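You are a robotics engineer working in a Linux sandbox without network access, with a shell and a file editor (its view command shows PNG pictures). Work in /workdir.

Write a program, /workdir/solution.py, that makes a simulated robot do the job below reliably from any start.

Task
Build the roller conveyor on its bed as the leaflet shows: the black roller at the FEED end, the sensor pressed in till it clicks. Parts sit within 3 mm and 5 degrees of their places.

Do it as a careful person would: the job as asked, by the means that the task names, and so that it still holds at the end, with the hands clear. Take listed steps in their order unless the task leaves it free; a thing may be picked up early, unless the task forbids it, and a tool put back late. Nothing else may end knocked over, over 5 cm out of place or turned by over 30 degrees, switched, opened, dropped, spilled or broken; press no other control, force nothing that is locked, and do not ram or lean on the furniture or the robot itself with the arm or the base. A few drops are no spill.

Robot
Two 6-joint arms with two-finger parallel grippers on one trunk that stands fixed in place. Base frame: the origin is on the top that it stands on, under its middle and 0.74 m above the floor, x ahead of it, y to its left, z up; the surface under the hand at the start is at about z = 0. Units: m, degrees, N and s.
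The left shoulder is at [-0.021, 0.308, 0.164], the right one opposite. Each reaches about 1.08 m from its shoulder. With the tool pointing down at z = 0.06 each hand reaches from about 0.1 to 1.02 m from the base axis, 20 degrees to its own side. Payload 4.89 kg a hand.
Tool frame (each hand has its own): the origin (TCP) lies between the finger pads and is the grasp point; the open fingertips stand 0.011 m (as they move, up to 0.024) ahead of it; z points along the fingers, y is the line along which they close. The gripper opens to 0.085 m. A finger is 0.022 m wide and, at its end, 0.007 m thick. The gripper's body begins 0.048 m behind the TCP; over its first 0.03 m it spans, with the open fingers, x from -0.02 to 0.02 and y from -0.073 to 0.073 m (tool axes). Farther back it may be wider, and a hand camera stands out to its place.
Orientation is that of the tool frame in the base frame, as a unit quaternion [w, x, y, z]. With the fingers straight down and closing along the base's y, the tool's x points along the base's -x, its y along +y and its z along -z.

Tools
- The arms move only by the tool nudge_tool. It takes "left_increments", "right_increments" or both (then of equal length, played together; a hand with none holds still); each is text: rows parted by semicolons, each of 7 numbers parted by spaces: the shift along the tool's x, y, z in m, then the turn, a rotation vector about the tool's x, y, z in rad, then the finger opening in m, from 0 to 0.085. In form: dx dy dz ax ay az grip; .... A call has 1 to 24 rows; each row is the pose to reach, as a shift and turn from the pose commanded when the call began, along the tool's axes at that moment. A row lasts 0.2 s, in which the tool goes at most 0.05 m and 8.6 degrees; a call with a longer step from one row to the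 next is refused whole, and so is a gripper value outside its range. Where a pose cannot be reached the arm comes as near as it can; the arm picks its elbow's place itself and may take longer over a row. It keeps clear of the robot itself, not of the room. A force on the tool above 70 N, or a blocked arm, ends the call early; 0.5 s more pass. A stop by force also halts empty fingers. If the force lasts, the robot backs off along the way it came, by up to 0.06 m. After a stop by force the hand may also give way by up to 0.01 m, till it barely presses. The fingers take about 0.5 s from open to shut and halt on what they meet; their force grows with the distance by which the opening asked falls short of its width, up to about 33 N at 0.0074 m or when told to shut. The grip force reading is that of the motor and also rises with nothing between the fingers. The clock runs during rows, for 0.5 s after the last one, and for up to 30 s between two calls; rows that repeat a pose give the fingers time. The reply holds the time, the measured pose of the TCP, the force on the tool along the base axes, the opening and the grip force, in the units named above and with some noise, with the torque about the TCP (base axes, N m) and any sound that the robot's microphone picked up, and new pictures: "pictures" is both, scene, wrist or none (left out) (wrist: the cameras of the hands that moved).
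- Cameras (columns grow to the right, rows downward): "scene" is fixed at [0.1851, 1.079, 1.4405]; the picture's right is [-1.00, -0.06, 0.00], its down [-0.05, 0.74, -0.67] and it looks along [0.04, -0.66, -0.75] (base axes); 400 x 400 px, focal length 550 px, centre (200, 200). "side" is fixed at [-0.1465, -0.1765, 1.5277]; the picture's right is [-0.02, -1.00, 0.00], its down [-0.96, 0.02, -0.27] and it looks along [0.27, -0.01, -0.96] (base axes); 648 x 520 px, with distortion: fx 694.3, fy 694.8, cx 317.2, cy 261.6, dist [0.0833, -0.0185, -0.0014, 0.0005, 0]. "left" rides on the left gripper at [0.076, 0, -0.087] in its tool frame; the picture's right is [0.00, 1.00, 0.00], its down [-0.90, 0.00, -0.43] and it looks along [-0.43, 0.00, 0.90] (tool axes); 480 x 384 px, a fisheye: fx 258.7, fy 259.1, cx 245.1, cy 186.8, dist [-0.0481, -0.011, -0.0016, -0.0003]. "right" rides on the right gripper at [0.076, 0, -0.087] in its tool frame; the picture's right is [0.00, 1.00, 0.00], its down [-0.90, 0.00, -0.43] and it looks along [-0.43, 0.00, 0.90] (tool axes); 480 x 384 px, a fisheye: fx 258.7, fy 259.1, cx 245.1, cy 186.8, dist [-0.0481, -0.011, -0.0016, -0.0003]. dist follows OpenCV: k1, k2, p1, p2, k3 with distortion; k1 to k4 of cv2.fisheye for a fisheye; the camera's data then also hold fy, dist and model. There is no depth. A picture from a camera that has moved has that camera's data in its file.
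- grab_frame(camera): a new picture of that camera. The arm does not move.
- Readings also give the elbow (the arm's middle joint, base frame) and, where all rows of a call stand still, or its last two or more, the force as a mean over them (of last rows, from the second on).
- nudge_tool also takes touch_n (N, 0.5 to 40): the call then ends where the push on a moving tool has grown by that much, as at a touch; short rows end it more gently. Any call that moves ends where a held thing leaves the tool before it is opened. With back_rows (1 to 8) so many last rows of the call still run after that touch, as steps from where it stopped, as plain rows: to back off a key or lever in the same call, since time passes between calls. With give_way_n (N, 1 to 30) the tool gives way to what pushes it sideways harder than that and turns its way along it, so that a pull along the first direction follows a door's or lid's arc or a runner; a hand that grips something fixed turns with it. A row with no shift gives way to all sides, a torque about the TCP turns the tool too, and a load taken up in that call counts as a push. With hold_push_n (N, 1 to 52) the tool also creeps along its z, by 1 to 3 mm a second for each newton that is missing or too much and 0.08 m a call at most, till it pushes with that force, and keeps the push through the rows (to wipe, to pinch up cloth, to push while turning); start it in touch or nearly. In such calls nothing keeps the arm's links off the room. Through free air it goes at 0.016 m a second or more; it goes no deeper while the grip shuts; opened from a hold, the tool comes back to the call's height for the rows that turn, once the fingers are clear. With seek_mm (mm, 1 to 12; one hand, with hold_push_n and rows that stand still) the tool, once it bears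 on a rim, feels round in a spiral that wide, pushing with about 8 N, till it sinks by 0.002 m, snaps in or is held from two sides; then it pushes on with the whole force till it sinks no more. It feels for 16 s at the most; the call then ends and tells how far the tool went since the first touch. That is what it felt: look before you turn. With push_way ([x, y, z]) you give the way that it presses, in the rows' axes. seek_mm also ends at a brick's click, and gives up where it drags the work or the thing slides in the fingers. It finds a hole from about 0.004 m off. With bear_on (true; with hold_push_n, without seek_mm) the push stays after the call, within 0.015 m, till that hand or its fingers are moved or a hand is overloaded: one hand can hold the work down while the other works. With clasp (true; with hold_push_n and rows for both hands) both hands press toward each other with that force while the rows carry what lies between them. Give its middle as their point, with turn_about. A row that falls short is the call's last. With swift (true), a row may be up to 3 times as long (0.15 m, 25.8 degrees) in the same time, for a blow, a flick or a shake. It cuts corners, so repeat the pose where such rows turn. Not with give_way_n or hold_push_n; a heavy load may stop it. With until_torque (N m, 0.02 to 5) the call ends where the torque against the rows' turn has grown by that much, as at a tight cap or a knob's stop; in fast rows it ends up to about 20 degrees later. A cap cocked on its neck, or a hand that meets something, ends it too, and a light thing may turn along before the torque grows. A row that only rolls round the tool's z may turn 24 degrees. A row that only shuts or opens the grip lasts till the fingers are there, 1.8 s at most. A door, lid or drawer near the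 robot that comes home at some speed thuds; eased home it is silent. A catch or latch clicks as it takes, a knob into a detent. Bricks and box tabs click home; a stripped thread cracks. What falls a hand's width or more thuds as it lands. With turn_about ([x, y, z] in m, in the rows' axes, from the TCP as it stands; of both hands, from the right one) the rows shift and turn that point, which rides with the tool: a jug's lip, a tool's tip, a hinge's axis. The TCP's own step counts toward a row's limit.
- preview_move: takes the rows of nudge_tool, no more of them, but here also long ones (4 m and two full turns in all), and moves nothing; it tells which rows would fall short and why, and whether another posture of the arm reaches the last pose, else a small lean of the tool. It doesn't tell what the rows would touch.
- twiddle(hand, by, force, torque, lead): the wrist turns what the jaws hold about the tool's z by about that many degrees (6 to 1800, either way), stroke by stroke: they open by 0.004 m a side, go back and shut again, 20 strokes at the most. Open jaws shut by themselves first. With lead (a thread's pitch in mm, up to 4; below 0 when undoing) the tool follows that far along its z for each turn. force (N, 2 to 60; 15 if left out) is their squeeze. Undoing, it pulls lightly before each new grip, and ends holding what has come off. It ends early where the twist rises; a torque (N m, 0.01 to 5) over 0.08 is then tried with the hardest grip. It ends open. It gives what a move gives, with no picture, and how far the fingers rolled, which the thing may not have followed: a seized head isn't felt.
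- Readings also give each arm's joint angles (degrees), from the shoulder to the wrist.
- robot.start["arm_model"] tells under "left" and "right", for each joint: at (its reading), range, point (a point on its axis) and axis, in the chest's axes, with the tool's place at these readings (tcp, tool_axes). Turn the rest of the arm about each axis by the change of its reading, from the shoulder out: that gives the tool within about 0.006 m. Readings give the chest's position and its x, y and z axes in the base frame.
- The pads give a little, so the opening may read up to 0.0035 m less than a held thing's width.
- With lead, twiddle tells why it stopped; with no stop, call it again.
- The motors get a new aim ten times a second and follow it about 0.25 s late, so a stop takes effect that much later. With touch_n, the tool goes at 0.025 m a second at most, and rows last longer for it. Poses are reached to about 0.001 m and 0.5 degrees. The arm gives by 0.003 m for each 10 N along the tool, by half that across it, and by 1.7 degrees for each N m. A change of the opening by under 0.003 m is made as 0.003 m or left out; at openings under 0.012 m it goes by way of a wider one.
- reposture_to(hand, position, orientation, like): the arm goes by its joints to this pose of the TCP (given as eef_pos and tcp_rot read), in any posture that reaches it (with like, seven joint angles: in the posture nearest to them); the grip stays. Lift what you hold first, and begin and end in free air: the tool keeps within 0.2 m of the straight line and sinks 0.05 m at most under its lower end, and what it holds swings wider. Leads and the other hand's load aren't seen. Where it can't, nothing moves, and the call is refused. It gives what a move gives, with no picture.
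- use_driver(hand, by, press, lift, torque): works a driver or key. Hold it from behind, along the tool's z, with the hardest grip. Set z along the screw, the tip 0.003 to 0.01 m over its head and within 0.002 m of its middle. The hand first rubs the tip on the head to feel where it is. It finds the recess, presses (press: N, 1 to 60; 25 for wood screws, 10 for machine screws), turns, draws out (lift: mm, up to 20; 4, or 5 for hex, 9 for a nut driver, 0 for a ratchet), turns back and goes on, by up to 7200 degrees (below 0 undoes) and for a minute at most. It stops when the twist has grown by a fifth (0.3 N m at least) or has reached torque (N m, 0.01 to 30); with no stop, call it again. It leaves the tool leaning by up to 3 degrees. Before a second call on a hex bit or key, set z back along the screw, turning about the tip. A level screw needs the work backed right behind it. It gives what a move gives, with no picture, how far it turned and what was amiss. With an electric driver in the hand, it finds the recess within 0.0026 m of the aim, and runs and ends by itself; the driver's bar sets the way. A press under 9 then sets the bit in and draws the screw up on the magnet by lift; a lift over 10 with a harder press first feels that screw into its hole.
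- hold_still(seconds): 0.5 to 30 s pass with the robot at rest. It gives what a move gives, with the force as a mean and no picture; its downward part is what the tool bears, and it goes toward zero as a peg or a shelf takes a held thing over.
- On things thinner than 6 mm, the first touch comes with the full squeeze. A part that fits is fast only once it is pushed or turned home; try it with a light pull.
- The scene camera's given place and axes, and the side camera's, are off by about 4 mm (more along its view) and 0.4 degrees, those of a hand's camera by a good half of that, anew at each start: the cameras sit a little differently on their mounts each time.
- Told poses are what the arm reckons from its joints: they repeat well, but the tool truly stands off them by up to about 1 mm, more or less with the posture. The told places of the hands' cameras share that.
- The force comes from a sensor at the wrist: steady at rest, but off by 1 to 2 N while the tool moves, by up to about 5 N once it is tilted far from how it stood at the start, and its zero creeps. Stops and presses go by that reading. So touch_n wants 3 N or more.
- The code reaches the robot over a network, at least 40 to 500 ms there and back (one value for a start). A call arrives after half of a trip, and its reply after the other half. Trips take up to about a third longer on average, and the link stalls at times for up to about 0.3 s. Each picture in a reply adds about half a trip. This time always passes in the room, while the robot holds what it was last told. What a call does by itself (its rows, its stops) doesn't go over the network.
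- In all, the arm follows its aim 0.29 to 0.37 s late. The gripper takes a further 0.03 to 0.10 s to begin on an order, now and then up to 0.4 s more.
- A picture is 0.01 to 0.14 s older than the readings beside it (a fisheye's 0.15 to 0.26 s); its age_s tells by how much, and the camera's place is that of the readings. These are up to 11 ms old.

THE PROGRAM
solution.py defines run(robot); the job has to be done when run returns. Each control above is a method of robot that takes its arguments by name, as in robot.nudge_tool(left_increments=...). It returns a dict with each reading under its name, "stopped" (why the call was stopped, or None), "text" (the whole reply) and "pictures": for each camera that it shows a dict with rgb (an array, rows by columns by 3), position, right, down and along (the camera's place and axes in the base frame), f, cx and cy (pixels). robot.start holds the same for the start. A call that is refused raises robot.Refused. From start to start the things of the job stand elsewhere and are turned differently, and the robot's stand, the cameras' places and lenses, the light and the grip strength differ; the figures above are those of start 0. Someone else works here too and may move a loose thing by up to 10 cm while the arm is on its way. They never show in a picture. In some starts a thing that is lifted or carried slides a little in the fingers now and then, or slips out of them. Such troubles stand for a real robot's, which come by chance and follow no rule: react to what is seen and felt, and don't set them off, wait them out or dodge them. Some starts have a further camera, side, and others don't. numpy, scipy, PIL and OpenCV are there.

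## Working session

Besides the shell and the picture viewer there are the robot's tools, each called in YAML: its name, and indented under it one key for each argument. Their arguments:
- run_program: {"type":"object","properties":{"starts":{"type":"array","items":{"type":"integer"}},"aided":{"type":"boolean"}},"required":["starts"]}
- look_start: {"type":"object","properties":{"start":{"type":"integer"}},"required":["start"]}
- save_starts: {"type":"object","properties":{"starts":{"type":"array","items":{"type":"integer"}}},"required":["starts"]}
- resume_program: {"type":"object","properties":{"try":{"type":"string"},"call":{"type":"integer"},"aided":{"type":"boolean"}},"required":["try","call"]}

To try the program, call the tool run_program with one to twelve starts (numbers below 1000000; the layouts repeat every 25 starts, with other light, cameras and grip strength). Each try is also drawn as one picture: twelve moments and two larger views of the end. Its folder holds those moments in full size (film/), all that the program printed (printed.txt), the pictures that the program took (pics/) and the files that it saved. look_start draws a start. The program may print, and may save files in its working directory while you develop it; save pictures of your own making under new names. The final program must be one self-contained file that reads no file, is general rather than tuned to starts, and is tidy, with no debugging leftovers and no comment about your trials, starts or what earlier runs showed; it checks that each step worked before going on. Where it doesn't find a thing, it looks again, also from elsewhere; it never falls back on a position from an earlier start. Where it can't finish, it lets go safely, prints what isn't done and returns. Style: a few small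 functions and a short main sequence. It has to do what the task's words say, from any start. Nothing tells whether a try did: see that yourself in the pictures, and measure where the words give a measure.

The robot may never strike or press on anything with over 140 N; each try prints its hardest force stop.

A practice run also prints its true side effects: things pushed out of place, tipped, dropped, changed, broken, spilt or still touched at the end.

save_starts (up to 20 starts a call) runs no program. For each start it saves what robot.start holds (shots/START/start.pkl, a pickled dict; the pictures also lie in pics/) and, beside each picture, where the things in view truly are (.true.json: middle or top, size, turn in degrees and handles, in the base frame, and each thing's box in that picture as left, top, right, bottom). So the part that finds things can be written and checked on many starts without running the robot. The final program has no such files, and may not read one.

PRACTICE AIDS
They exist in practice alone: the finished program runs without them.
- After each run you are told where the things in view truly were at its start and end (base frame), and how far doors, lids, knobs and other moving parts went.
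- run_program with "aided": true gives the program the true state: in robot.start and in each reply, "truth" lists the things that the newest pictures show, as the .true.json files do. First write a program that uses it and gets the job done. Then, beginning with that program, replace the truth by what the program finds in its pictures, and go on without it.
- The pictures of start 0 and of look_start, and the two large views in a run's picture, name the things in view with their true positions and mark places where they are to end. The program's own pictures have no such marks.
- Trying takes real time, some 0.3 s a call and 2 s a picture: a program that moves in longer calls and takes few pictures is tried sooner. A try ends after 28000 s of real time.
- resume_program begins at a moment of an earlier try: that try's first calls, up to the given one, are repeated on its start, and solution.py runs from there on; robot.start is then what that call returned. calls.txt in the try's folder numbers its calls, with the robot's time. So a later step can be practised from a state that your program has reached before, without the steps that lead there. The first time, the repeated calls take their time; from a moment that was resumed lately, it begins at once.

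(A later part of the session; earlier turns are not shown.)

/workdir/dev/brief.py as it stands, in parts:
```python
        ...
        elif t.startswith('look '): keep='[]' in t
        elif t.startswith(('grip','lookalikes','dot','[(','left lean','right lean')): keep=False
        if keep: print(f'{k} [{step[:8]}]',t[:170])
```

run_program:
  starts: [32,33,54,55,56,59]

```text
start 32: the program ran to its end; ended at 2707 s after 1507 calls; force stops 0; side effects: none; picture: runs/022_start32/film.png
truly, at the start (base frame, m): side frame middle [0.402, -0.3, 0.039], turned -102.0 degrees; guide rail middle [0.08, -0.222, 0.008], turned 124.0 degrees; side frame middle [0.454, -0.311, 0.039], turned -102.0 degrees; guide rail middle [0.258, -0.258, 0.008], turned -82.0 degrees; drive roller middle [0.151, 0.301, 0.012], turned -36.0 degrees; roller middle [0.296, 0.311, 0.018], turned -85.0 degrees; roller middle [0.3, 0.271, 0.018], turned -85.0 degrees; roller middle [0.244, 0.552, 0.012], turned 124.0 degrees; roller middle [0.286, 0.43, 0.018], turned -85.0 degrees; roller middle [0.289, 0.39, 0.018], turned -85.0 degrees; sensor arch middle [0.532, 0.436, 0.058], turned 167.0 degrees; end stop middle [0.459, 0.204, 0.044], turned 15.0 degrees; counting sensor middle [0.391, 0.25, 0.012], turned -164.0 degrees; leaflet middle [0.622, 0.007, 0.133], turned -88.0 degrees; arch stand middle [0.41, 0.415, 0.009], turned 0.0 degrees; slotted block middle [0.459, 0.204, 0.009], turned 15.0 degrees
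truly, at the end (base frame, m): side frame middle [0.35, 0.05, 0.043], turned -90.0 degrees; guide rail middle [0.35, 0.05, 0.07], turned 90.0 degrees; side frame middle [0.27, 0.05, 0.043], turned -90.0 degrees; guide rail middle [0.27, 0.05, 0.07], turned -90.0 degrees; drive roller middle [0.31, 0.15, 0.051], turned -90.0 degrees; roller middle [0.31, -0.01, 0.051], turned -90.0 degrees; roller middle [0.311, 0.07, 0.051], turned -90.0 degrees; roller middle [0.31, -0.05, 0.051], turned -90.0 degrees; roller middle [0.311, 0.11, 0.051], turned -90.0 degrees; roller middle [0.311, 0.03, 0.051], turned -90.0 degrees; sensor arch middle [0.532, 0.436, 0.058], turned 167.0 degrees; end stop middle [0.493, -0.046, 0.006], turned 96.0 degrees; counting sensor middle [0.391, 0.25, 0.012], turned -164.0 degrees; arch stand middle [0.41, 0.415, 0.009], turned 0.0 degrees; frame rack middle [0.428, -0.306, 0.009], turned -102.0 degrees
.] [-62.  63.  39.  73. -27.  -8.]
    route: none [0.02393889 0.02691918] [0.01128929 0.01455655] [-69.  42.  75.   6. -14. 114.] [-62.  63.  39.  73. -27.  -8.]
    route: none [0.01700362 0.02588207] [0.01128929 0.01455655] [-74.  25. 113. -14.   4. -16.] [-62.  63.  38.  73. -27.  -8.]
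    route: none [0.01715202 0.02691918] [0.01128929 0.01455655] [-69.  27. 107.  -6.  14. -65.] [-62.  63.  39.  73. -27.  -8.]
    route: none [0.02221282 0.02321706] [0.01128929 0.01455655] [ -68.   31.   95.    6.   14. -112.] [-62.  63.  38.  73. -27.  -8.]
    route: none [0.00653568 0.04      ] [0.012      0.01455655] [ 92.  11. 134.  52. -36.  25.] [ 46.  -4. 142. -22. -21. -42.]
    route: none [0.00653568 0.04      ] [0.012      0.01455655] [ 92.  11. 134.  52. -36.  25.] [ 25.   7. 114.  28.  13. 158.]
Setback: no end stop can be taken to its seat.
      #1502      #1505    look end stop [ 0.494 -0.045  0.007] 0.13 2 [([0.4943, -0.0459, 0.0067], 0.99), ([0.4921, -0.0477, 0.0376], 0.44)]
    lookalikes [-0.0, 0.2, 0.0, 0.2, -0.1, 1.1] 0.99 0.95 False
    route: none [0.03952522 0.02691918] [0.01128929 0.01455655] [-69.  37.  89.  -6. -14.  68.] [-62.  63.  39.  73. -27.  -8.]
    route: none [0.0308109 0.04     ] [0.0090359  0.01455655] [-89.  35.  96.  -1. -30.  88.] [-61.  52.  53.  57. -25. -15.]
    route: none [0.01107074 0.04      ] [0.0090359  0.01455655] [-90.  35.  96.  -0. -30. -90.] [-61.  52.  53.  57. -25. 165.]
    route: none [0.04       0.02691918] [0.01128929 0.01455655] [-65.  33.  98. -14.  -5.  19.] [-62.  63.  39.  73. -27.  -8.]
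    route: none [0.02393889 0.02691918] [0.01128929 0.01455655] [-69.  42.  75.   6. -14. 114.] [-62.  63.  39.  73. -27.  -8.]
    route: none [0.01700362 0.02588207] [0.01128929 0.01455655] [-74.  25. 113. -14.   4. -16.] [-62.  63.  38.  73. -27.  -8.]
    route: none [0.01715202 0.02691918] [0.01128929 0.01455655] [-69.  27. 107.  -6.  14. -65.] [-62.  63.  39.  73. -27.  -8.]
    route: none [0.02221282 0.02321706] [0.01128929 0.01455655] [ -68.   31.   95.    6.   14. -112.] [-62.  63.  38.  73. -27.  -8.]
    route: none [0.00653568 0.04      ] [0.012      0.01455655] [ 92.  11. 134.  52. -36.  25.] [ 46.  -4. 142. -22. -21. -42.]
    route: none [0.00653568 0.04      ] [0.012      0.01455655] [ 92.  11. 134.  52. -36.  25.] [ 25.   7. 114.  28.  13. 158.]
Setback: no end stop can be taken to its seat.
Stopped: no end stop can be taken to its seat. Not done: end stop, sensor arch, sensor, the sensor's click.

start 33: the program ran to its end; ended at 905 s after 481 calls; force stops 0; side effects: none; picture: runs/022_start33/film.png
truly, at the start (base frame, m): side frame middle [0.383, -0.233, 0.039], turned -78.0 degrees; guide rail middle [0.183, -0.293, 0.008], turned 112.0 degrees; side frame middle [0.436, -0.221, 0.039], turned -78.0 degrees; guide rail middle [0.283, -0.262, 0.008], turned -87.0 degrees; drive roller middle [0.2, 0.395, 0.018], turned -82.0 degrees; roller middle [0.206, 0.356, 0.018], turned -82.0 degrees; roller middle [0.212, 0.316, 0.018], turned -82.0 degrees; roller middle [0.182, 0.514, 0.018], turned -82.0 degrees; roller middle [0.188, 0.474, 0.018], turned -82.0 degrees; roller middle [0.194, 0.435, 0.018], turned -82.0 degrees; sensor arch middle [0.305, 0.656, 0.058], turned -114.0 degrees; end stop middle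 [0.471, 0.194, 0.044], turned 14.0 degrees; counting sensor middle [0.496, 0.312, 0.012], turned 104.0 degrees; frame rack middle [0.41, -0.227, 0.009], turned -78.0 degrees; leaflet middle [0.629, 0.1, 0.133], turned -90.0 degrees
truly, at the end (base frame, m): side frame middle [0.27, 0.1, 0.043], turned 90.0 degrees; guide rail middle [0.27, 0.1, 0.07], turned -90.0 degrees; side frame middle [0.35, 0.1, 0.043], turned 90.0 degrees; guide rail middle [0.351, 0.1, 0.07], turned -90.0 degrees; drive roller middle [0.312, 0.2, 0.051], turned -90.0 degrees; roller middle [0.311, 0.12, 0.051], turned -90.0 degrees; roller middle [0.311, 0.16, 0.051], turned -90.0 degrees; roller middle [0.31, 0.08, 0.051], turned -90.0 degrees; roller middle [0.311, 0.0, 0.051], turned -90.0 degrees; roller middle [0.312, 0.04, 0.051], turned 90.0 degrees; sensor arch middle [0.31, 0.06, 0.07], turned 90.0 degrees; end stop middle [0.31, -0.046, 0.048], turned 90.0 degrees; counting sensor middle [0.31, 0.06, 0.135], turned -89.0 degrees; arch stand middle [0.41, 0.465, 0.009], turned 0.0 degrees
  0.4  0.4]
    pressed [-0.2 -0.1  8.5] [-2.7  1.2  8.1]
    STOP left stopped in row 8 (left hand): it sank and bears again, or is held from two sides; the commanded pose is now the measured one [0.31   0.0599 0.1343] 0.032
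    sought [-0.2  0.1 -0.5] [-1.1  0.2  1. ] 0.1982
      #436    bed [0.0, -0.1, -0.1, 0.0, 0.0, 0.0] 0.86
    placed sensor arch [-0.2, 0.6, 0.1, 0.3, 0.0, -0.1] 0.8 support 0.76
sensor
      #439      #442    look sensor [0.496 0.313 0.012] 0.12 2 [([0.4965, 0.3128, 0.0127], 0.87)]
    lookalikes [-1.3, 0.3, -0.0, 0.3, -0.1, 0.1] 0.87 0.86 True
      #445    dot [np.float32(0.4414066)]
  left lean 15 0.046 0.046 0.3 [-0.016  0.     0.006]
      #449    hover [0.0, -0.1, 0.2, -0.2, 0.0, -0.0] support 0.82
    confirm sensor support 0.90 share 0.42
    down [0.6, 0.3, -0.2, -0.0, -0.1, 0.3] [-1.   0.1  1.3]
    grip 0.0241 [0.2, -0.1, -0.1, 0.2, -0.3, 0.1] [-0.7  0.2  0.8]
      #454    in hand [-0.3, 0.0, -0.8, -0.0, -2.9, 0.1] support 0.67 evidence 31 views 1
      #457    in hand [-0.1, -0.0, -0.8, -0.0, -0.0, 0.0] support 0.57 evidence 34 views 1
    bed [0.4, 0.4, -0.0, -0.0, -0.0, 0.2] 0.61
    lowered [-0.2 -0.4  7.5] [-0.2  0.3 -2.7]
    pressed [-0.4 -0.6  7. ] [-2.9  1.9  8.9]
    sought [-0.3 -3.4  3.7] [3.3 1.9 0.6] 4.1887
      #466    bed [0.5, -0.2, -0.0, 0.0, 0.0, -0.1] 0.71
    placed sensor [0.3, -0.1, 0.4, 0.0, -0.2, 0.0] 0.5 support 0.92
    NOTE heard: snap
      #476      #479    bed [-0.5, -0.7, -0.1, -0.0, -0.0, -0.0] 0.81
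    placed side frame [1.2, 0.4, 0.1, 0.1, 0.0, 0.0] 1.3 support 0.86
    placed side frame [-0.0, 0.1, -0.1, -0.0, 0.0, 0.2] 0.5 support 0.82
    placed black roller [1.0, -0.4, 0.0, 0.0, -0.1, 0.2] 1.1 support 0.84
    placed silver roller [0.2, -0.4, 0.0, -0.0, -0.1, 0.2] 0.6 support 0.73
    placed silver roller [0.6, -0.2, 0.1, 0.0, -0.1, 0.1] 0.6 support 0.74
    placed silver roller [0.4, -0.9, 0.3, -0.0, 0.0, -0.0] 1.0 support 0.77
    placed silver roller [-0.6, 1.8, 0.8, -0.0, -0.0, 0.1] 2.1 support 0.67
    placed silver roller [0.5, -0.5, 0.3, 0.0, 0.0, 0.1] 0.8 support 0.81
    placed guide rail [-0.5, 0.1, -0.0, -0.2, 0.1, -0.1] 0.6 support 0.75
    placed guide rail [-0.5, -0.3, 0.3, -0.1, -0.2, 0.2] 1.0 support 0.76
    placed end stop [-0.3, 0.6, -0.6, 0.4, 0.4, -0.4] 1.0 support 0.88
    placed sensor arch [0.3, 0.1, -0.1, 0.0, -0.4, -0.1] 0.5 support 0.80
    placed sensor [-0.2, -0.4, -0.2, 0.1, 0.3, 0.2] 0.5 support 0.95
The conveyor is built and the sensor has clicked.

start 54: the program ran to its end; ended at 949 s after 471 calls; force stops 0; side effects: none; picture: runs/022_start54/film.png
truly, at the start (base frame, m): side frame middle [0.412, -0.309, 0.039], turned -90.0 degrees; guide rail middle [0.093, -0.141, 0.008], turned 81.0 degrees; side frame middle [0.466, -0.309, 0.039], turned -90.0 degrees; guide rail middle [0.289, -0.377, 0.008], turned 72.0 degrees; drive roller middle [0.198, 0.322, 0.018], turned -84.0 degrees; roller middle [0.202, 0.283, 0.018], turned -84.0 degrees; roller middle [0.205, 0.243, 0.018], turned -84.0 degrees; roller middle [0.261, 0.59, 0.012], turned 69.0 degrees; roller middle [0.19, 0.402, 0.018], turned -84.0 degrees; roller middle [0.194, 0.362, 0.018], turned -84.0 degrees; sensor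 arch middle [0.427, 0.415, 0.062], turned 106.0 degrees; end stop middle [0.461, 0.028, 0.044], turned -8.0 degrees; counting sensor middle [0.451, 0.177, 0.012], turned 25.0 degrees; frame rack middle [0.439, -0.309, 0.009], turned -90.0 degrees; leaflet middle [0.602, -0.008, 0.133], turned -90.0 degrees; slotted block middle [0.461, 0.028, 0.009], turned -8.0 degrees
truly, at the end (base frame, m): side frame middle [0.35, 0.0, 0.043], turned 90.0 degrees; guide rail middle [0.35, 0.001, 0.07], turned 90.0 degrees; side frame middle [0.27, 0.0, 0.043], turned 90.0 degrees; guide rail middle [0.27, 0.0, 0.07], turned -90.0 degrees; drive roller middle [0.312, 0.101, 0.051], turned 90.0 degrees; roller middle [0.31, -0.02, 0.051], turned -89.0 degrees; roller middle [0.311, 0.06, 0.051], turned -90.0 degrees; roller middle [0.311, -0.099, 0.051], turned -90.0 degrees; roller middle [0.311, 0.02, 0.051], turned 90.0 degrees; roller middle [0.31, -0.059, 0.051], turned -90.0 degrees; sensor arch middle [0.31, -0.04, 0.07], turned 90.0 degrees; end stop middle [0.31, -0.146, 0.048], turned -90.0 degrees; counting sensor middle [0.31, -0.04, 0.135], turned -90.0 degrees; frame rack middle [0.439, -0.309, 0.009], turned -90.0 degrees; arch stand middle [0.369, 0.345, 0.009], turned 33.0 degrees
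-0.2, -0.5] [-0.1 -0.3  0.4]
    grip 0.0319 [-0.9, -0.0, -0.1, -0.1, -0.3, -0.4] [ 0.1 -0.1  0.6]
      #413    in hand [-0.8, 0.2, 2.1, -0.0, 2.5, 0.3] support 0.89 evidence 338 views 1
      #417    in hand [0.0, -0.1, -0.1, 0.0, 0.1, 0.1] support 0.85 evidence 292 views 1
    bed [0.3, -0.4, -0.0, -0.0, 0.0, -0.0] 0.85
    lowered [ 0.1  0.1 -1.6] [ 0.  -0.5 -0.5]
      #424    bed [-0.1, 0.4, 0.0, -0.0, 0.0, -0.0] 0.86
    placed sensor arch [0.1, 0.0, -0.6, -0.1, -0.0, 0.3] 0.8 support 0.80
sensor
      #427      #430    look sensor [0.45  0.177 0.013] 0.12 2 [([0.4507, 0.1766, 0.0123], 0.88)]
    lookalikes [0.3, 0.3, 0.0, -0.8, -0.7, 2.1] 0.88 0.83 True
      #433    dot [np.float32(0.95289487)]
  left lean 15 0.046 0.046 0.3 [-0.016  0.     0.006]
      #437    hover [-0.0, 0.2, -0.3, -0.3, -0.0, -0.0] support 0.82
    confirm sensor support 0.90 share 0.49
    down [0.2, -0.7, -0.4, -0.0, 0.2, -0.2] [0.3 0.  0.5]
    grip 0.024 [0.2, -0.7, -0.5, -0.0, 0.2, -0.2] [ 0.4 -0.1  1. ]
      #442    in hand [-0.7, -0.0, -2.5, -0.0, -0.1, 0.0] support 0.65 evidence 35 views 1
      #445    in hand [-0.0, 0.0, 0.1, -0.0, -0.4, 0.0] support 1.00 evidence 64 views 1
    bed [0.5, 0.7, 0.0, -0.0, 0.0, 0.1] 0.63
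    lowered [ 0.2 -0.   2.6] [ 0.4 -1.   1.1]
      #452    bed [0.8, -0.5, -0.0, -0.0, 0.0, 0.1] 0.69
    placed sensor [0.3, -0.5, 0.5, 0.1, -0.2, 0.0] 0.8 support 0.95
    NOTE heard: snap
      #466      #469    bed [-1.1, -0.5, -0.1, -0.0, -0.0, -0.1] 0.86
    placed side frame [0.6, 0.2, 0.2, 0.1, 0.1, 0.1] 0.8 support 0.88
    placed side frame [0.8, 0.1, 0.0, -0.1, -0.1, 0.1] 0.9 support 0.88
    placed black roller [-0.9, 0.2, -0.4, -0.0, 0.1, -0.0] 1.0 support 0.90
    placed silver roller [0.7, -0.1, 0.2, -0.0, -0.1, 0.1] 0.7 support 0.82
    placed silver roller [-1.0, 0.1, 0.3, -0.0, 0.1, -0.0] 1.1 support 0.81
    placed silver roller [0.3, -0.3, 0.1, 0.0, 0.1, 0.1] 0.5 support 0.69
    placed silver roller [0.2, -1.8, -0.7, 0.0, -0.0, 0.1] 2.0 support 0.83
    placed silver roller [-0.2, -0.3, 0.2, -0.0, -0.1, 0.0] 0.4 support 0.78
    placed guide rail [0.4, 0.1, -0.1, -0.0, 0.0, -0.1] 0.5 support 0.85
    placed guide rail [0.2, -0.2, 0.4, -0.2, -0.1, -0.0] 0.6 support 0.83
    placed end stop [-0.1, 1.0, -0.7, 0.2, 0.2, -0.3] 1.3 support 0.91
    placed sensor arch [-0.1, -0.3, -0.2, 0.1, 0.1, -0.0] 0.7 support 0.81
    placed sensor [-0.5, -0.5, -0.3, 0.2, 0.2, 0.2] 0.8 support 0.97
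The conveyor is built and the sensor has clicked.

start 55: the program ran to its end; ended at 838 s after 477 calls; force stops 0; side effects: none; picture: runs/022_start55/film.png
truly, at the start (base frame, m): side frame middle [0.356, -0.392, 0.039], turned -102.0 degrees; guide rail middle [0.49, -0.122, 0.008], turned -89.0 degrees; side frame middle [0.409, -0.404, 0.039], turned -102.0 degrees; guide rail middle [0.087, -0.236, 0.008], turned 104.0 degrees; drive roller middle [0.201, 0.254, 0.018], turned -84.0 degrees; roller middle [0.205, 0.214, 0.018], turned -84.0 degrees; roller middle [0.209, 0.174, 0.018], turned -84.0 degrees; roller middle [0.367, 0.489, 0.012], turned 143.0 degrees; roller middle [0.193, 0.333, 0.018], turned -84.0 degrees; roller middle [0.197, 0.294, 0.018], turned -84.0 degrees; sensor arch middle [0.587, 0.263, 0.058], turned 94.0 degrees; end stop middle [0.467, 0.062, 0.044], turned 15.0 degrees; counting sensor middle [0.34, 0.232, 0.012], turned -66.0 degrees; leaflet middle [0.629, -0.05, 0.133], turned -90.0 degrees; frame rack middle [0.382, -0.398, 0.009], turned -102.0 degrees; arch stand middle [0.41, 0.315, 0.009], turned 0.0 degrees
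truly, at the end (base frame, m): side frame middle [0.27, -0.05, 0.043], turned 90.0 degrees; guide rail middle [0.35, -0.049, 0.07], turned -90.0 degrees; side frame middle [0.35, -0.05, 0.043], turned 90.0 degrees; guide rail middle [0.27, -0.049, 0.07], turned -90.0 degrees; drive roller middle [0.31, 0.051, 0.051], turned -90.0 degrees; roller middle [0.31, -0.109, 0.051], turned -90.0 degrees; roller middle [0.31, -0.069, 0.051], turned -90.0 degrees; roller middle [0.311, -0.149, 0.051], turned 90.0 degrees; roller middle [0.31, 0.011, 0.051], turned -90.0 degrees; roller middle [0.31, -0.029, 0.051], turned -90.0 degrees; sensor arch middle [0.31, -0.09, 0.07], turned 90.0 degrees; end stop middle [0.31, -0.196, 0.048], turned 90.0 degrees; counting sensor middle [0.31, -0.09, 0.135], turned 90.0 degrees; frame rack middle [0.382, -0.398, 0.009], turned -102.0 degrees; arch stand middle [0.41, 0.315, 0.009], turned 0.0 degrees

    grip 0.0321 [-0.1, -0.1, 0.1, -0.0, -0.0, 0.2] [ 1.3 -0.3 -0.1]
      #417    in hand [-0.5, 0.8, 0.6, -0.0, -0.1, -0.1] support 0.73 evidence 236 views 1
      #421    in hand [-0.1, 0.0, 0.4, -0.0, 0.6, 0.0] support 0.73 evidence 181 views 1
    bed [0.4, 0.2, -0.0, -0.0, -0.0, -0.1] 0.76
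    lowered [ 0.1  0.3 -0.6] [ 0.2 -0.3  0.6]
      #428    bed [-0.4, -0.5, -0.0, -0.0, -0.0, 0.0] 0.76
    placed sensor arch [-0.2, -0.2, 0.1, -0.0, -0.1, 0.0] 0.4 support 0.77
sensor
      #431      #434    look sensor [0.34  0.231 0.013] 0.12 2 [([0.3407, 0.2314, 0.0129], 0.99)]
    lookalikes [-1.1, 0.1, -0.1, 0.1, -0.5, 0.1] 0.99 0.99 True
      #437    dot [np.float32(0.15471381)]
    dot [np.float32(0.0)]
  right lean 15 0.046 0.046 0.3 [-0.016  0.     0.006]
      #444    hover [0.0, -0.1, 0.2, -0.4, -0.0, -0.0] support 0.75
    confirm sensor support 0.45 share 0.43
    down [-0.3, 0.3, 0.2, -0.3, 0.3, -0.4] [-0.2  0.5  0.2]
    grip 0.024 [-0.3, 0.3, 0.2, -0.3, 0.3, -0.4] [-0.3  0.7  0.2]
      #449    in hand [-0.2, 0.0, 0.9, -0.0, 0.1, 0.0] support 0.80 evidence 33 views 1
      #453    in hand [-0.1, -0.0, -0.4, 0.0, -0.3, -0.0] support 1.00 evidence 72 views 1
    bed [0.0, 0.0, 0.0, 0.0, 0.0, 0.0] 0.00
    lowered [-0.1  0.1  2.7] [-1.5  1.1  0.7]
      #460    bed [-1.6, -0.3, -0.0, 0.0, 0.0, -0.1] 0.80
    placed sensor [0.3, -0.6, 0.4, 0.1, -0.2, -0.0] 0.9 support 1.00
    NOTE heard: snap
      #472      #475    bed [2.3, 0.4, -0.1, -0.0, -0.0, 0.1] 0.75
    placed side frame [0.8, 0.4, 0.3, 0.1, -0.1, 0.2] 1.2 support 0.84
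    placed side frame [0.3, 0.4, -0.2, -0.1, -0.1, -0.2] 1.0 support 0.75
    placed black roller [1.3, -0.2, -0.2, 0.0, -0.0, 0.0] 1.3 support 0.76
    placed silver roller [0.5, 0.2, 0.2, 0.0, -0.0, -0.1] 0.6 support 0.74
    placed silver roller [0.6, 0.1, 0.0, 0.0, -0.1, -0.2] 0.7 support 0.73
    placed silver roller [0.5, -0.4, 0.2, 0.0, -0.1, -0.2] 0.8 support 0.72
    placed silver roller [0.5, -2.7, 0.4, 0.0, 0.0, 0.0] 2.8 support 0.71
    placed silver roller [0.7, -0.8, 0.5, -0.0, -0.0, 0.0] 1.2 support 0.72
    placed guide rail [-0.0, -0.1, -0.3, -0.1, 0.2, 0.1] 0.7 support 0.72
    placed guide rail [-0.4, -0.2, -0.1, -0.1, 0.0, 0.1] 0.6 support 0.67
    placed end stop [-0.4, 0.4, -0.5, 0.3, 0.2, -0.3] 0.9 support 0.74
    placed sensor arch [-0.9, -0.2, -0.5, -0.2, 0.4, -0.0] 1.1 support 0.70
    placed sensor [0.0, 0.8, -0.4, 0.0, -0.2, 0.1] 0.9 support 0.96
The conveyor is built and the sensor has clicked.

start 56: the program ran to its end; ended at 898 s after 453 calls; force stops 0; side effects: none; picture: runs/022_start56/film.png
truly, at the start (base frame, m): side frame middle [0.343, -0.408, 0.039], turned -91.0 degrees; guide rail middle [0.246, -0.442, 0.008], turned 93.0 degrees; side frame middle [0.397, -0.409, 0.039], turned -91.0 degrees; guide rail middle [0.081, -0.228, 0.008], turned -47.0 degrees; drive roller middle [0.271, 0.249, 0.018], turned -95.0 degrees; roller middle [0.268, 0.209, 0.018], turned -95.0 degrees; roller middle [0.361, 0.16, 0.012], turned 68.0 degrees; roller middle [0.344, 0.426, 0.012], turned 153.0 degrees; roller middle [0.278, 0.329, 0.018], turned -95.0 degrees; roller middle [0.275, 0.289, 0.018], turned -95.0 degrees; sensor arch middle [0.542, 0.375, 0.062], turned 60.0 degrees; end stop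 middle [0.458, 0.097, 0.044], turned -33.0 degrees; counting sensor middle [0.549, 0.136, 0.012], turned -99.0 degrees; leaflet middle [0.613, -0.13, 0.133], turned -92.0 degrees; arch stand middle [0.479, 0.318, 0.009], turned -19.0 degrees; slotted block middle [0.458, 0.097, 0.009], turned -33.0 degrees
truly, at the end (base frame, m): side frame middle [0.27, -0.05, 0.043], turned 90.0 degrees; guide rail middle [0.271, -0.049, 0.07], turned 90.0 degrees; side frame middle [0.35, -0.05, 0.043], turned 90.0 degrees; guide rail middle [0.35, -0.049, 0.07], turned -90.0 degrees; drive roller middle [0.31, 0.051, 0.051], turned -90.0 degrees; roller middle [0.31, -0.069, 0.051], turned -90.0 degrees; roller middle [0.31, -0.149, 0.051], turned 90.0 degrees; roller middle [0.31, -0.11, 0.051], turned -90.0 degrees; roller middle [0.311, -0.03, 0.051], turned 90.0 degrees; roller middle [0.31, 0.011, 0.051], turned -90.0 degrees; sensor arch middle [0.31, -0.09, 0.07], turned 90.0 degrees; end stop middle [0.31, -0.196, 0.048], turned -90.0 degrees; counting sensor middle [0.31, -0.09, 0.135], turned 90.0 degrees; frame rack middle [0.37, -0.409, 0.009], turned -91.0 degrees; arch stand middle [0.479, 0.318, 0.009], turned -19.0 degrees
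, -0.4, -0.4, 0.5, 0.2, -0.2] [-0.1  0.7  0.8]
      #393    in hand [-0.2, 0.0, 1.6, -0.0, 0.0, 0.2] support 0.93 evidence 293 views 1
      #397    in hand [-0.0, -0.0, -0.3, -0.0, 0.1, -0.0] support 0.84 evidence 225 views 1
    bed [-0.0, -1.4, -0.1, -0.0, 0.0, -0.0] 0.89
    lowered [ 0.4 -0.1 -1.3] [0.  0.1 1.5]
      #404    bed [-0.3, 0.2, -0.0, -0.0, 0.0, -0.1] 0.90
    placed sensor arch [0.2, -0.5, -0.2, -0.2, 0.0, 0.0] 0.7 support 0.95
sensor
      #407      #410    look sensor [0.549 0.136 0.011] 0.12 2 [([0.5491, 0.1363, 0.0116], 0.91)]
    lookalikes [-0.4, 0.3, 0.0, 0.5, -0.6, 1.0] 0.91 0.91 True
      #413    dot [np.float32(0.9756546)]
  left lean 15 0.046 0.046 0.3 [-0.016  0.     0.006]
      #418    hover [-0.0, 0.1, 0.1, -0.6, -0.0, -0.0] support 0.90
    confirm sensor support 0.98 share 0.30
    down [0.1, -0.1, 0.3, -0.0, 0.1, -0.1] [-0.1  0.3 -0.3]
    grip 0.024 [0.2, -0.1, 0.0, -0.0, 0.1, -0.1] [ 0.   0.4 -0.1]
      #423    in hand [-0.5, -0.1, -0.4, -0.0, -0.3, 0.0] support 0.91 evidence 48 views 1
      #427    in hand [-0.4, -0.0, 0.4, 0.0, -0.4, 0.0] support 0.87 evidence 60 views 1
    bed [-1.0, -0.4, 0.1, 0.0, -0.0, 0.0] 0.92
    lowered [ 0.  -0.3  4.2] [ 1.7 -0.9  1.1]
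    pressed [-0.1 -0.3  3.7] [ 1.7 -1.6 11.2]
      #435    bed [0.3, 0.2, 0.2, 0.0, 0.0, 0.0] 0.86
    placed sensor [-0.2, 0.2, 1.2, -0.0, 0.1, -0.0] 1.3 support 0.93
    NOTE heard: snap
      #448      #451    bed [0.7, -0.3, -0.3, -0.0, -0.0, 0.0] 0.87
    placed side frame [1.0, -0.3, 0.1, -0.0, -0.0, 0.1] 1.1 support 0.86
    placed side frame [0.9, 0.1, 0.2, 0.0, -0.2, 0.1] 1.1 support 0.87
    placed black roller [1.0, -0.4, -0.3, 0.0, -0.0, 0.2] 1.2 support 0.85
    placed silver roller [-0.7, 0.2, 0.1, 0.0, -0.1, 0.1] 0.7 support 0.79
    placed silver roller [0.3, -0.5, -0.2, -0.0, -0.1, -0.1] 0.6 support 0.81
    placed silver roller [-0.4, 0.2, -0.1, -0.0, -0.1, -0.0] 0.5 support 0.79
    placed silver roller [-0.1, 1.7, 0.2, -0.0, -0.0, -0.0] 1.7 support 0.87
    placed silver roller [-0.2, -0.1, 0.0, -0.0, -0.0, 0.1] 0.3 support 0.88
    placed guide rail [-0.1, 0.1, -0.6, 0.1, 0.1, -0.1] 0.8 support 0.82
    placed guide rail [-0.0, -0.1, -0.3, 0.1, 0.2, -0.0] 0.9 support 0.84
    placed end stop [0.1, 0.4, -0.8, 0.2, 0.2, -0.1] 0.9 support 0.87
    placed sensor arch [-0.2, -0.2, -0.5, 0.1, 0.2, -0.1] 0.8 support 0.81
    placed sensor [-0.2, 0.3, -0.6, 0.0, -0.1, -0.1] 0.7 support 0.98
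The conveyor is built and the sensor has clicked.

start 59: the program ran to its end; ended at 872 s after 416 calls; force stops 0; side effects: none; picture: runs/022_start59/film.png
truly, at the start (base frame, m): side frame middle [0.267, -0.466, 0.039], turned -85.0 degrees; guide rail middle [0.187, -0.499, 0.008], turned 92.0 degrees; side frame middle [0.321, -0.461, 0.039], turned -85.0 degrees; guide rail middle [-0.002, -0.221, 0.008], turned -110.0 degrees; drive roller middle [0.252, 0.194, 0.018], turned -89.0 degrees; roller middle [0.252, 0.154, 0.018], turned -89.0 degrees; roller middle [0.253, 0.114, 0.018], turned -89.0 degrees; roller middle [0.035, 0.203, 0.012], turned 132.0 degrees; roller middle [0.251, 0.274, 0.018], turned -89.0 degrees; roller middle [0.251, 0.234, 0.018], turned -89.0 degrees; sensor arch middle [0.491, 0.235, 0.058], turned 95.0 degrees; end stop middle [0.41, -0.005, 0.044], turned 0.0 degrees; counting sensor middle [0.39, 0.085, 0.012], turned -145.0 degrees; leaflet middle [0.571, -0.076, 0.133], turned -87.0 degrees; slotted block middle [0.41, -0.005, 0.009], turned 0.0 degrees; arch stand middle [0.36, 0.265, 0.009], turned 0.0 degrees
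truly, at the end (base frame, m): side frame middle [0.3, -0.1, 0.043], turned -90.0 degrees; guide rail middle [0.187, -0.499, 0.008], turned 92.0 degrees; side frame middle [0.22, -0.1, 0.043], turned 90.0 degrees; guide rail middle [-0.002, -0.221, 0.008], turned -110.0 degrees; drive roller middle [0.26, 0.001, 0.051], turned -90.0 degrees; roller middle [0.292, 0.078, 0.012], turned 90.0 degrees; roller middle [0.262, -0.079, 0.051], turned -90.0 degrees; roller middle [0.035, 0.203, 0.012], turned 132.0 degrees; roller middle [0.261, -0.039, 0.051], turned -90.0 degrees; roller middle [0.261, -0.119, 0.051], turned -90.0 degrees; sensor arch middle [0.491, 0.235, 0.058], turned 95.0 degrees; end stop middle [0.41, -0.005, 0.044], turned 0.0 degrees; counting sensor middle [0.39, 0.085, 0.012], turned -145.0 degrees; arch stand middle [0.36, 0.265, 0.009], turned 0.0 degrees

      #347      #350    look silver roller [0.286 0.076 0.012] 0.14 2 [([0.2853, 0.0763, 0.0123], 0.8)]
    lookalikes [0.0, 0.0, -0.0, 0.0, -0.3, -0.0] 0.80 0.79 False
  left lean 15 0.046 0.0285 0.3 [-0.     0.006  0.023]
      #355    hover [-0.3, 0.2, -0.2, -0.0, -0.0, -0.0] support 0.73
    confirm silver roller support 0.66 share 0.59
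    down [-0.6, -0.4, -4.0, -0.1, 0.0, 0.0] [ 1.  -0.3  1.6]
    grip 0.0 [0.5, 1.4, -10.2, -0.6, 0.2, 0.1] [-1.2  0.6 18.6]
Setback: the fingers did not get hold of the silver roller.
      #363      #366    look silver roller [0.285 0.076 0.012] 0.14 2 [([0.2851, 0.0782, 0.0119], 0.81), ([0.3123, 0.2151, 0.0017], 0.38)]
    lookalikes [-0.1, -0.0, -0.0, 0.0, -0.3, -0.1] 0.81 0.82 False
  right lean 15 0.046 0.0285 0.3 [-0.     0.006  0.023]
      #374    hover [0.1, 0.0, -0.0, -0.0, -0.3, -0.2] support 0.78
    confirm silver roller support 0.76 share 0.55
    down [0.1, 0.5, -5.1, 0.1, -0.1, -0.4] [-0.2  0.2  0.9]
    grip 0.0461 [0.1, 0.5, -5.1, 0.1, -0.1, -0.4] [-0.2  0.2  0.9]
Setback: the fingers did not get hold of the silver roller.
      #384      #387    look silver roller [0.285 0.078 0.012] 0.14 2 [([0.2859, 0.0775, 0.0119], 0.82)]
    lookalikes [-0.0, 0.0, -0.0, -0.0, -0.3, -0.1] 0.82 0.83 False
  left lean 15 0.046 0.0285 0.3 [-0.     0.006  0.023]
      #392    hover [-0.2, 0.2, -0.3, -0.0, 0.1, 0.0] support 0.72
    confirm silver roller support 0.56 share 0.57
    down [0.4, 0.4, -4.4, 0.1, -0.0, 0.0] [ 1.  -1.   2.1]
    grip 0.0461 [0.4, 0.4, -4.4, 0.1, -0.0, 0.0] [ 1.  -1.   2.1]
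Setback: the fingers did not get hold of the silver roller.
      #399      #402    look silver roller [0.286 0.078 0.012] 0.14 2 [([0.2856, 0.078, 0.0125], 0.84), ([0.3164, 0.2089, 0.0127], 0.37)]
    lookalikes [-0.0, -0.0, -0.0, 0.0, 0.2, -0.0] 0.84 0.84 False
  right lean 15 0.046 0.0285 0.3 [0.014 0.006 0.022]
      #408    hover [0.5, -0.0, 0.6, -0.0, -0.2, -0.1] support 0.77
    confirm silver roller support 0.68 share 0.45
    down [0.1, -0.1, 0.3, -0.0, -0.1, -0.1] [-0.2  0.1  0. ]
    grip 0.0232 [0.1, -0.1, 0.2, -0.0, -0.1, -0.1] [-0.1 -0.2  0.3]
    STOP right stopped in row 8 (right hand): the held thing left the tool; the commanded pose is now the measured one [0.2999 0.0837 0.067 ] 0.0
Setback: the silver roller slipped out of the fingers.
Stopped: the silver roller slipped out of the fingers. Not done: silver roller, silver roller, guide rail, guide rail, end stop, sensor arch, sensor, the sensor's click.
```

```bash
cd /workdir/dev && sed -i "s/'dot','\[('/'dot','preview','[('/" brief.py && python brief.py 022_start32 | grep -v "route: none" | head -50; python brief.py 022_start59 | head -60
```

```text
== 022_start32
172 [silver r] STOP left stopped in row 7 (left hand): the held thing left the tool; the commanded pose is now the measured one [0.2993 0.271  0.0647] 0.0
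172 [silver r] Setback: the silver roller slipped out of the fingers.
216 [silver r] STOP right stopped in row 6 (right hand): the held thing left the tool; the commanded pose is now the measured one [0.2889 0.3905 0.0625] 0.0
216 [silver r] Setback: the silver roller slipped out of the fingers.
304 [silver r] look silver roller [ 0.33   0.437 -0.   ] 0.27 2 []
328 [silver r] look silver roller [ 0.1    0.437 -0.   ] 0.27 0 []
390 [silver r] look silver roller [0.401 0.454 0.095] 0.14 2 []
426 [silver r] look silver roller [0.405 0.321 0.09 ] 0.14 2 []
432 [silver r] look silver roller [0.405 0.321 0.09 ] 0.3 2 []
445 [silver r] look silver roller [0.286 0.395 0.092] 0.14 2 []
463 [silver r] look silver roller [ 0.56   0.203 -0.   ] 0.27 0 []
493 [silver r] confirm silver roller support 0.39 share 0.43
493 [silver r] Setback: the fingers did not get hold of the silver roller.
510 [silver r] confirm silver roller support 0.19 share 0.41
510 [silver r] Setback: the silver roller is no longer where it was seen.
592 [silver r] confirm silver roller support 0.24 share 0.25
592 [silver r] Setback: the silver roller is no longer where it was seen.
612 [silver r] look silver roller [ 0.56   0.203 -0.   ] 0.27 0 []
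612 [silver r] look silver roller [ 0.56  -0.031 -0.   ] 0.27 0 []
620 [silver r] look silver roller [ 0.33   0.203 -0.   ] 0.27 2 []
646 [silver r] confirm silver roller support 0.37 share 0.35
646 [silver r] Setback: the fingers did not get hold of the silver roller.
669 [silver r] look silver roller [ 0.56   0.203 -0.   ] 0.27 0 []
669 [silver r] look silver roller [ 0.56  -0.031 -0.   ] 0.27 0 []
677 [silver r] look silver roller [ 0.33   0.203 -0.   ] 0.27 2 []
703 [silver r] confirm silver roller support 0.37 share 0.41
703 [silver r] Setback: the fingers did not get hold of the silver roller.
726 [silver r] look silver roller [ 0.56   0.203 -0.   ] 0.27 0 []
726 [silver r] look silver roller [ 0.56  -0.031 -0.   ] 0.27 0 []
734 [silver r] look silver roller [ 0.33   0.203 -0.   ] 0.27 2 []
780 [silver r] look silver roller [0.327 0.426 0.068] 0.14 2 []
786 [silver r] look silver roller [0.327 0.426 0.068] 0.3 2 []
819 [silver r] look silver roller [ 0.56  -0.265 -0.   ] 0.27 2 []
845 [silver r] confirm silver roller support 0.30 share 0.32
845 [silver r] Setback: the fingers did not get hold of the silver roller.
874 [silver r] look silver roller [ 0.56   0.203 -0.   ] 0.27 0 []
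874 [silver r] look silver roller [ 0.56  -0.031 -0.   ] 0.27 0 []
882 [silver r] look silver roller [ 0.33   0.203 -0.   ] 0.27 2 []
922 [silver r] look silver roller [0.404 0.42  0.087] 0.14 2 []
958 [silver r] look silver roller [0.354 0.272 0.064] 0.14 2 []
964 [silver r] look silver roller [0.354 0.272 0.064] 0.3 2 []
973 [silver r] look silver roller [ 0.56  -0.265 -0.   ] 0.27 2 []
997 [silver r] confirm silver roller support 0.42 share 0.47
997 [silver r] Setback: the fingers did not get hold of the silver roller.
1008 [silver r] look silver roller [0.518 0.115 0.092] 0.14 2 []
1020 [silver r] look silver roller [0.388 0.327 0.079] 0.14 2 []
1032 [silver r] look silver roller [ 0.56   0.203 -0.   ] 0.27 0 []
1032 [silver r] look silver roller [ 0.56  -0.031 -0.   ] 0.27 0 []
1040 [silver r] look silver roller [ 0.33   0.203 -0.   ] 0.27 2 []
== 022_start59
79 [side fra] lowered [ 0.1 -0.2  9.9] [ 1.3 -0.1 -1.4]
79 [side fra] pressed [ 0.5 -0.3  1.5] [-1.4  2.9  9.3]
100 [side fra] confirm side frame support 0.48 share 0.99
162 [silver r] in hand [-0.7, -0.6, -1.6, 0.0, 0.2, -0.2] support 0.59 evidence 72 views 1
192 [silver r] in hand [-0.5, -0.4, -2.9, 0.0, 0.3, -0.2] support 0.63 evidence 62 views 1
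195 [silver r] in hand [-0.1, -0.2, -0.3, 0.0, 2.9, -0.2] support 0.55 evidence 50 views 1
195 [silver r] lowered [ 0.3 -0.1  6.1] [-0.2 -0.2  0. ]
195 [silver r] pressed [0.7 0.2 2.6] [-0.4 -1.7  8.9]
243 [silver r] confirm silver roller support 0.48 share 0.51
248 [silver r] STOP right stopped in row 9 (right hand): the held thing left the tool; the commanded pose is now the measured one [0.2893 0.0189 0.1313] 0.0
248 [silver r] Setback: the silver roller slipped out of the fingers.
272 [silver r] confirm silver roller support 0.45 share 0.51
272 [silver r] down [-0.1, 0.2, -5.2, -0.2, 0.0, 0.0] [-0.1 -1.1  1.8]
272 [silver r] Setback: the fingers did not get hold of the silver roller.
288 [silver r] down [0.0, 0.2, -4.2, -0.2, -0.1, -0.1] [1.3 0.3 1.7]
288 [silver r] Setback: the fingers did not get hold of the silver roller.
305 [silver r] down [0.1, -0.5, -5.6, 0.2, -0.1, -0.1] [ 0.3 -0.3  1.6]
305 [silver r] Setback: the fingers did not get hold of the silver roller.
322 [silver r] down [0.1, 0.3, -4.4, 0.1, -0.0, -0.1] [ 1.3 -0.4  1.8]
322 [silver r] Setback: the fingers did not get hold of the silver roller.
338 [silver r] down [-0.1, 0.4, -4.8, -0.4, 0.0, -0.4] [0.3 0.  1.3]
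338 [silver r] Setback: the fingers did not get hold of the silver roller.
355 [silver r] down [-0.6, -0.4, -4.0, -0.1, 0.0, 0.0] [ 1.  -0.3  1.6]
355 [silver r] Setback: the fingers did not get hold of the silver roller.
374 [silver r] down [0.1, 0.5, -5.1, 0.1, -0.1, -0.4] [-0.2  0.2  0.9]
374 [silver r] Setback: the fingers did not get hold of the silver roller.
392 [silver r] down [0.4, 0.4, -4.4, 0.1, -0.0, 0.0] [ 1.  -1.   2.1]
392 [silver r] Setback: the fingers did not get hold of the silver roller.
408 [silver r] STOP right stopped in row 8 (right hand): the held thing left the tool; the commanded pose is now the measured one [0.2999 0.0837 0.067 ] 0.0
408 [silver r] Setback: the silver roller slipped out of the fingers.
408 [silver r] Stopped: the silver roller slipped out of the fingers. Not done: silver roller, silver roller, guide rail, guide rail, end stop, sensor arch, sensor, the sensor's click.
```

```bash
cd /workdir/dev && python brief.py 022_start33 022_start54 022_start55 022_start56 | grep -v "route: none" | cut -c1-150 | head -90
```

```text
== 022_start33
71 [side fra] in hand [-0.3, -0.0, -3.1, 0.0, 0.2, 0.1] support 0.71 evidence 230 views 1
75 [side fra] in hand [-0.6, -0.1, 5.1, 0.0, 3.1, 0.1] support 0.96 evidence 325 views 1
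75 [side fra] lowered [ 0.2  0.3 -2.6] [ 0.3 -0.3 -0.4]
97 [side fra] in hand [-0.4, -0.2, 28.3, 0.1, -0.2, 0.3] support 0.95 evidence 278 views 1
97 [side fra] STOP right stopped in row 12 (right hand): the held thing left the tool; the commanded pose is now the measured one [ 0.3808 -0.1196  0.
97 [side fra] Setback: the side frame slipped out of the fingers.
107 [side fra] handover [ 0.44 -0.2   0.11] [0.04  0.    0.047]
159 [black ro] in hand [-0.7, 0.0, -3.0, -0.0, -2.9, -0.0] support 0.67 evidence 40 views 1
162 [black ro] in hand [0.2, 0.0, 1.2, 0.1, 3.7, 0.3] support 0.69 evidence 64 views 1
162 [black ro] bed [0.8, -1.8, 0.1, 0.0, 0.0, 0.0] 0.71
194 [silver r] bed [-0.0, 1.7, 0.0, -0.0, 0.0, -0.0] 0.80
273 [silver r] in hand [-0.6, 0.1, -1.2, -0.0, -0.1, 0.0] support 0.43 evidence 3 views 1
277 [silver r] in hand [0.0, 0.1, 0.1, 0.0, 3.0, 0.0] support 0.42 evidence 1 views 1
277 [silver r] lowered [-0.7 -0.3  2.8] [-0.3  1.5  1.2]
327 [guide ra] confirm guide rail support 0.47 share 0.98
332 [guide ra] in hand [-0.0, 0.2, -3.3, 0.0, 0.1, -0.1] support 1.00 evidence 273 views 1
335 [guide ra] lowered [-0.1  0.7 12.5] [-1.3  0.4 -0.7]
335 [guide ra] pressed [0.2 0.4 2.9] [-2.3  1.2  9.7]
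398 [end stop] lowered [-0.  -0.8 10.2] [-0.9 -0.8 -0.7]
398 [end stop] pressed [ 0.2 -0.8  1.5] [-4.3 -1.1 10.1]
427 [sensor a] lowered [-0.1 -0.   8.6] [-1.1  0.4  0.4]
427 [sensor a] pressed [-0.2 -0.1  8.5] [-2.7  1.2  8.1]
427 [sensor a] STOP left stopped in row 8 (left hand): it sank and bears again, or is held from two sides; the commanded pose is now the measured one 
427 [sensor a] sought [-0.2  0.1 -0.5] [-1.1  0.2  1. ] 0.1982
454 [sensor] in hand [-0.3, 0.0, -0.8, -0.0, -2.9, 0.1] support 0.67 evidence 31 views 1
457 [sensor] lowered [-0.2 -0.4  7.5] [-0.2  0.3 -2.7]
457 [sensor] pressed [-0.4 -0.6  7. ] [-2.9  1.9  8.9]
457 [sensor] sought [-0.3 -3.4  3.7] [3.3 1.9 0.6] 4.1887
466 [sensor] NOTE heard: snap
479 [sensor] The conveyor is built and the sensor has clicked.
== 022_start54
121 [black ro] Setback: the fingers did not get hold of the black roller.
136 [black ro] down [-0.6, -0.5, -3.4, -0.0, 0.2, -0.2] [0.9 0.5 0.4]
199 [silver r] in hand [-0.5, 0.2, -0.7, -0.0, 3.1, 0.0] support 0.89 evidence 55 views 1
203 [silver r] in hand [0.1, -0.0, 0.1, -0.0, 0.2, -0.0] support 0.53 evidence 69 views 1
278 [silver r] confirm silver roller support 0.32 share 0.39
283 [silver r] in hand [-0.1, 0.0, -2.9, -0.0, 0.4, 0.1] support 0.30 evidence 8 views 1
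311 [guide ra] in hand [-0.0, 0.6, -3.0, 0.0, 0.0, 0.0] support 1.00 evidence 249 views 1
314 [guide ra] lowered [-0.2 -0.8 12.4] [ 0.6 -0.4  0.5]
314 [guide ra] pressed [-0.1 -0.9 12.2] [-0.3 -6.   8.4]
314 [guide ra] STOP right stopped in row 8 (right hand): it sank and bears again, or is held from two sides; the commanded pose is now the measured on
314 [guide ra] sought [-0.3 -1.8  1.8] [ 0.1 -0.5  1.1] 0.1989
336 [guide ra] confirm guide rail support 0.27 share 0.98
336 [guide ra] Setback: the guide rail is no longer where it was seen.
361 [guide ra] in hand [-0.0, -0.1, -2.9, -0.0, -0.1, 0.0] support 1.00 evidence 249 views 1
361 [guide ra] lowered [0.3 0.2 2.6] [ 0.2 -0.6  1.1]
386 [end stop] in hand [-0.1, 0.5, -2.7, 0.0, 0.2, 0.3] support 0.98 evidence 53 views 1
413 [sensor a] in hand [-0.8, 0.2, 2.1, -0.0, 2.5, 0.3] support 0.89 evidence 338 views 1
442 [sensor] in hand [-0.7, -0.0, -2.5, -0.0, -0.1, 0.0] support 0.65 evidence 35 views 1
445 [sensor] lowered [ 0.2 -0.   2.6] [ 0.4 -1.   1.1]
452 [sensor] NOTE heard: snap
469 [sensor] The conveyor is built and the sensor has clicked.
== 022_start55
75 [side fra] lowered [ 0.1  0.5 10.2] [-0.3  1.1  0.3]
75 [side fra] pressed [ 0.1  0.6 10.1] [-1.7  3.   8. ]
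75 [side fra] STOP right stopped in row 8 (right hand): it sank and bears again, or is held from two sides; the commanded pose is now the measured one
75 [side fra] sought [-0.4  0.6  1. ] [0.1 0.3 0.9] 0.5811
100 [side fra] in hand [-0.3, 0.3, 2.4, 0.1, 3.1, 0.2] support 0.81 evidence 280 views 1
267 [silver r] confirm silver roller support 0.46 share 0.43
272 [silver r] in hand [0.1, 0.6, -2.7, -0.0, 3.0, 0.4] support 0.37 evidence -13 views 1
276 [silver r] in hand [-0.3, 0.0, 0.4, -0.0, -2.9, -0.0] support 0.64 evidence 77 views 1
300 [guide ra] in hand [-0.1, 0.4, -1.6, -0.0, 0.1, 0.3] support 0.97 evidence 238 views 1
325 [guide ra] in hand [-0.1, 0.3, 0.3, 0.0, -0.2, -0.1] support 0.54 evidence 218 views 1
328 [guide ra] in hand [-1.7, 0.5, 5.7, -0.0, -3.0, 0.0] support 0.26 evidence 44 views 1
328 [guide ra] bed [-0.6, 2.0, 0.0, -0.0, 0.0, -0.1] 0.64
328 [guide ra] lowered [ 0.9  0.1 44.8] [-0.5  0.9 -0.3]
328 [guide ra] pressed [ 1.   1.5 38.5] [-0.8  7.   6.4]
336 [guide ra] in hand [-1.0, -0.1, 3.1, 0.1, -3.2, -0.2] support 0.13 evidence 98 views 1
336 [guide ra] bed [0.4, -1.9, -0.0, 0.0, 0.0, 0.1] 0.85
336 [guide ra] Setback: the guide rail does not go into its seat.
336 [guide ra] lowered [  0.2  -0.5 -12.5] [-1.6  0.9  4.6]
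361 [guide ra] in hand [-2.6, -0.1, 9.1, -0.1, -3.4, 0.3] support 0.33 evidence 90 views 1
364 [guide ra] in hand [3.6, 0.1, -8.9, 0.0, -19.7, -0.3] support 0.60 evidence 280 views 2
364 [guide ra] lowered [-0.4  0.4 11.4] [ 1.5 -0.7  0.2]
364 [guide ra] pressed [ 0.2  0.1 11.4] [0.6 0.7 8.8]
364 [guide ra] STOP right stopped in row 8 (right hand): it sank and bears again, or is held from two sides; the commanded pose is now the measured on
364 [guide ra] sought [ 0.2 -3.9 -0.6] [ 1.6 -1.  -0.2] 0.3795
444 [sensor] confirm sensor support 0.45 share 0.43
453 [sensor] bed [0.0, 0.0, 0.0, 0.0, 0.0, 0.0] 0.00
453 [sensor] lowered [-0.1  0.1  2.7] [-1.5  1.1  0.7]
460 [sensor] NOTE heard: snap
475 [sensor] bed [2.3, 0.4, -0.1, -0.0, -0.0, 0.1] 0.75
475 [sensor] placed silver roller [0.5, -2.7, 0.4, 0.0, 0.0, 0.0] 2.8 support 0.71
475 [sensor] The conveyor is built and the sensor has clicked.
== 022_start56
78 [side fra] in hand [-0.3, 0.1, 5.7, 0.0, 3.2, -0.0] support 0.89 evidence 291 views 1
78 [side fra] lowered [-0.  -0.2  5. ] [ 0.8 -0.7 -0.9]
78 [side fra] pressed [ 0.2 -0.3 -3.7] [-1.7 -2.2  8.8]
102 [side fra] in hand [-0.4, -0.1, 0.5, -0.0, 3.3, 0.0] support 0.69 evidence 194 views 1
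```

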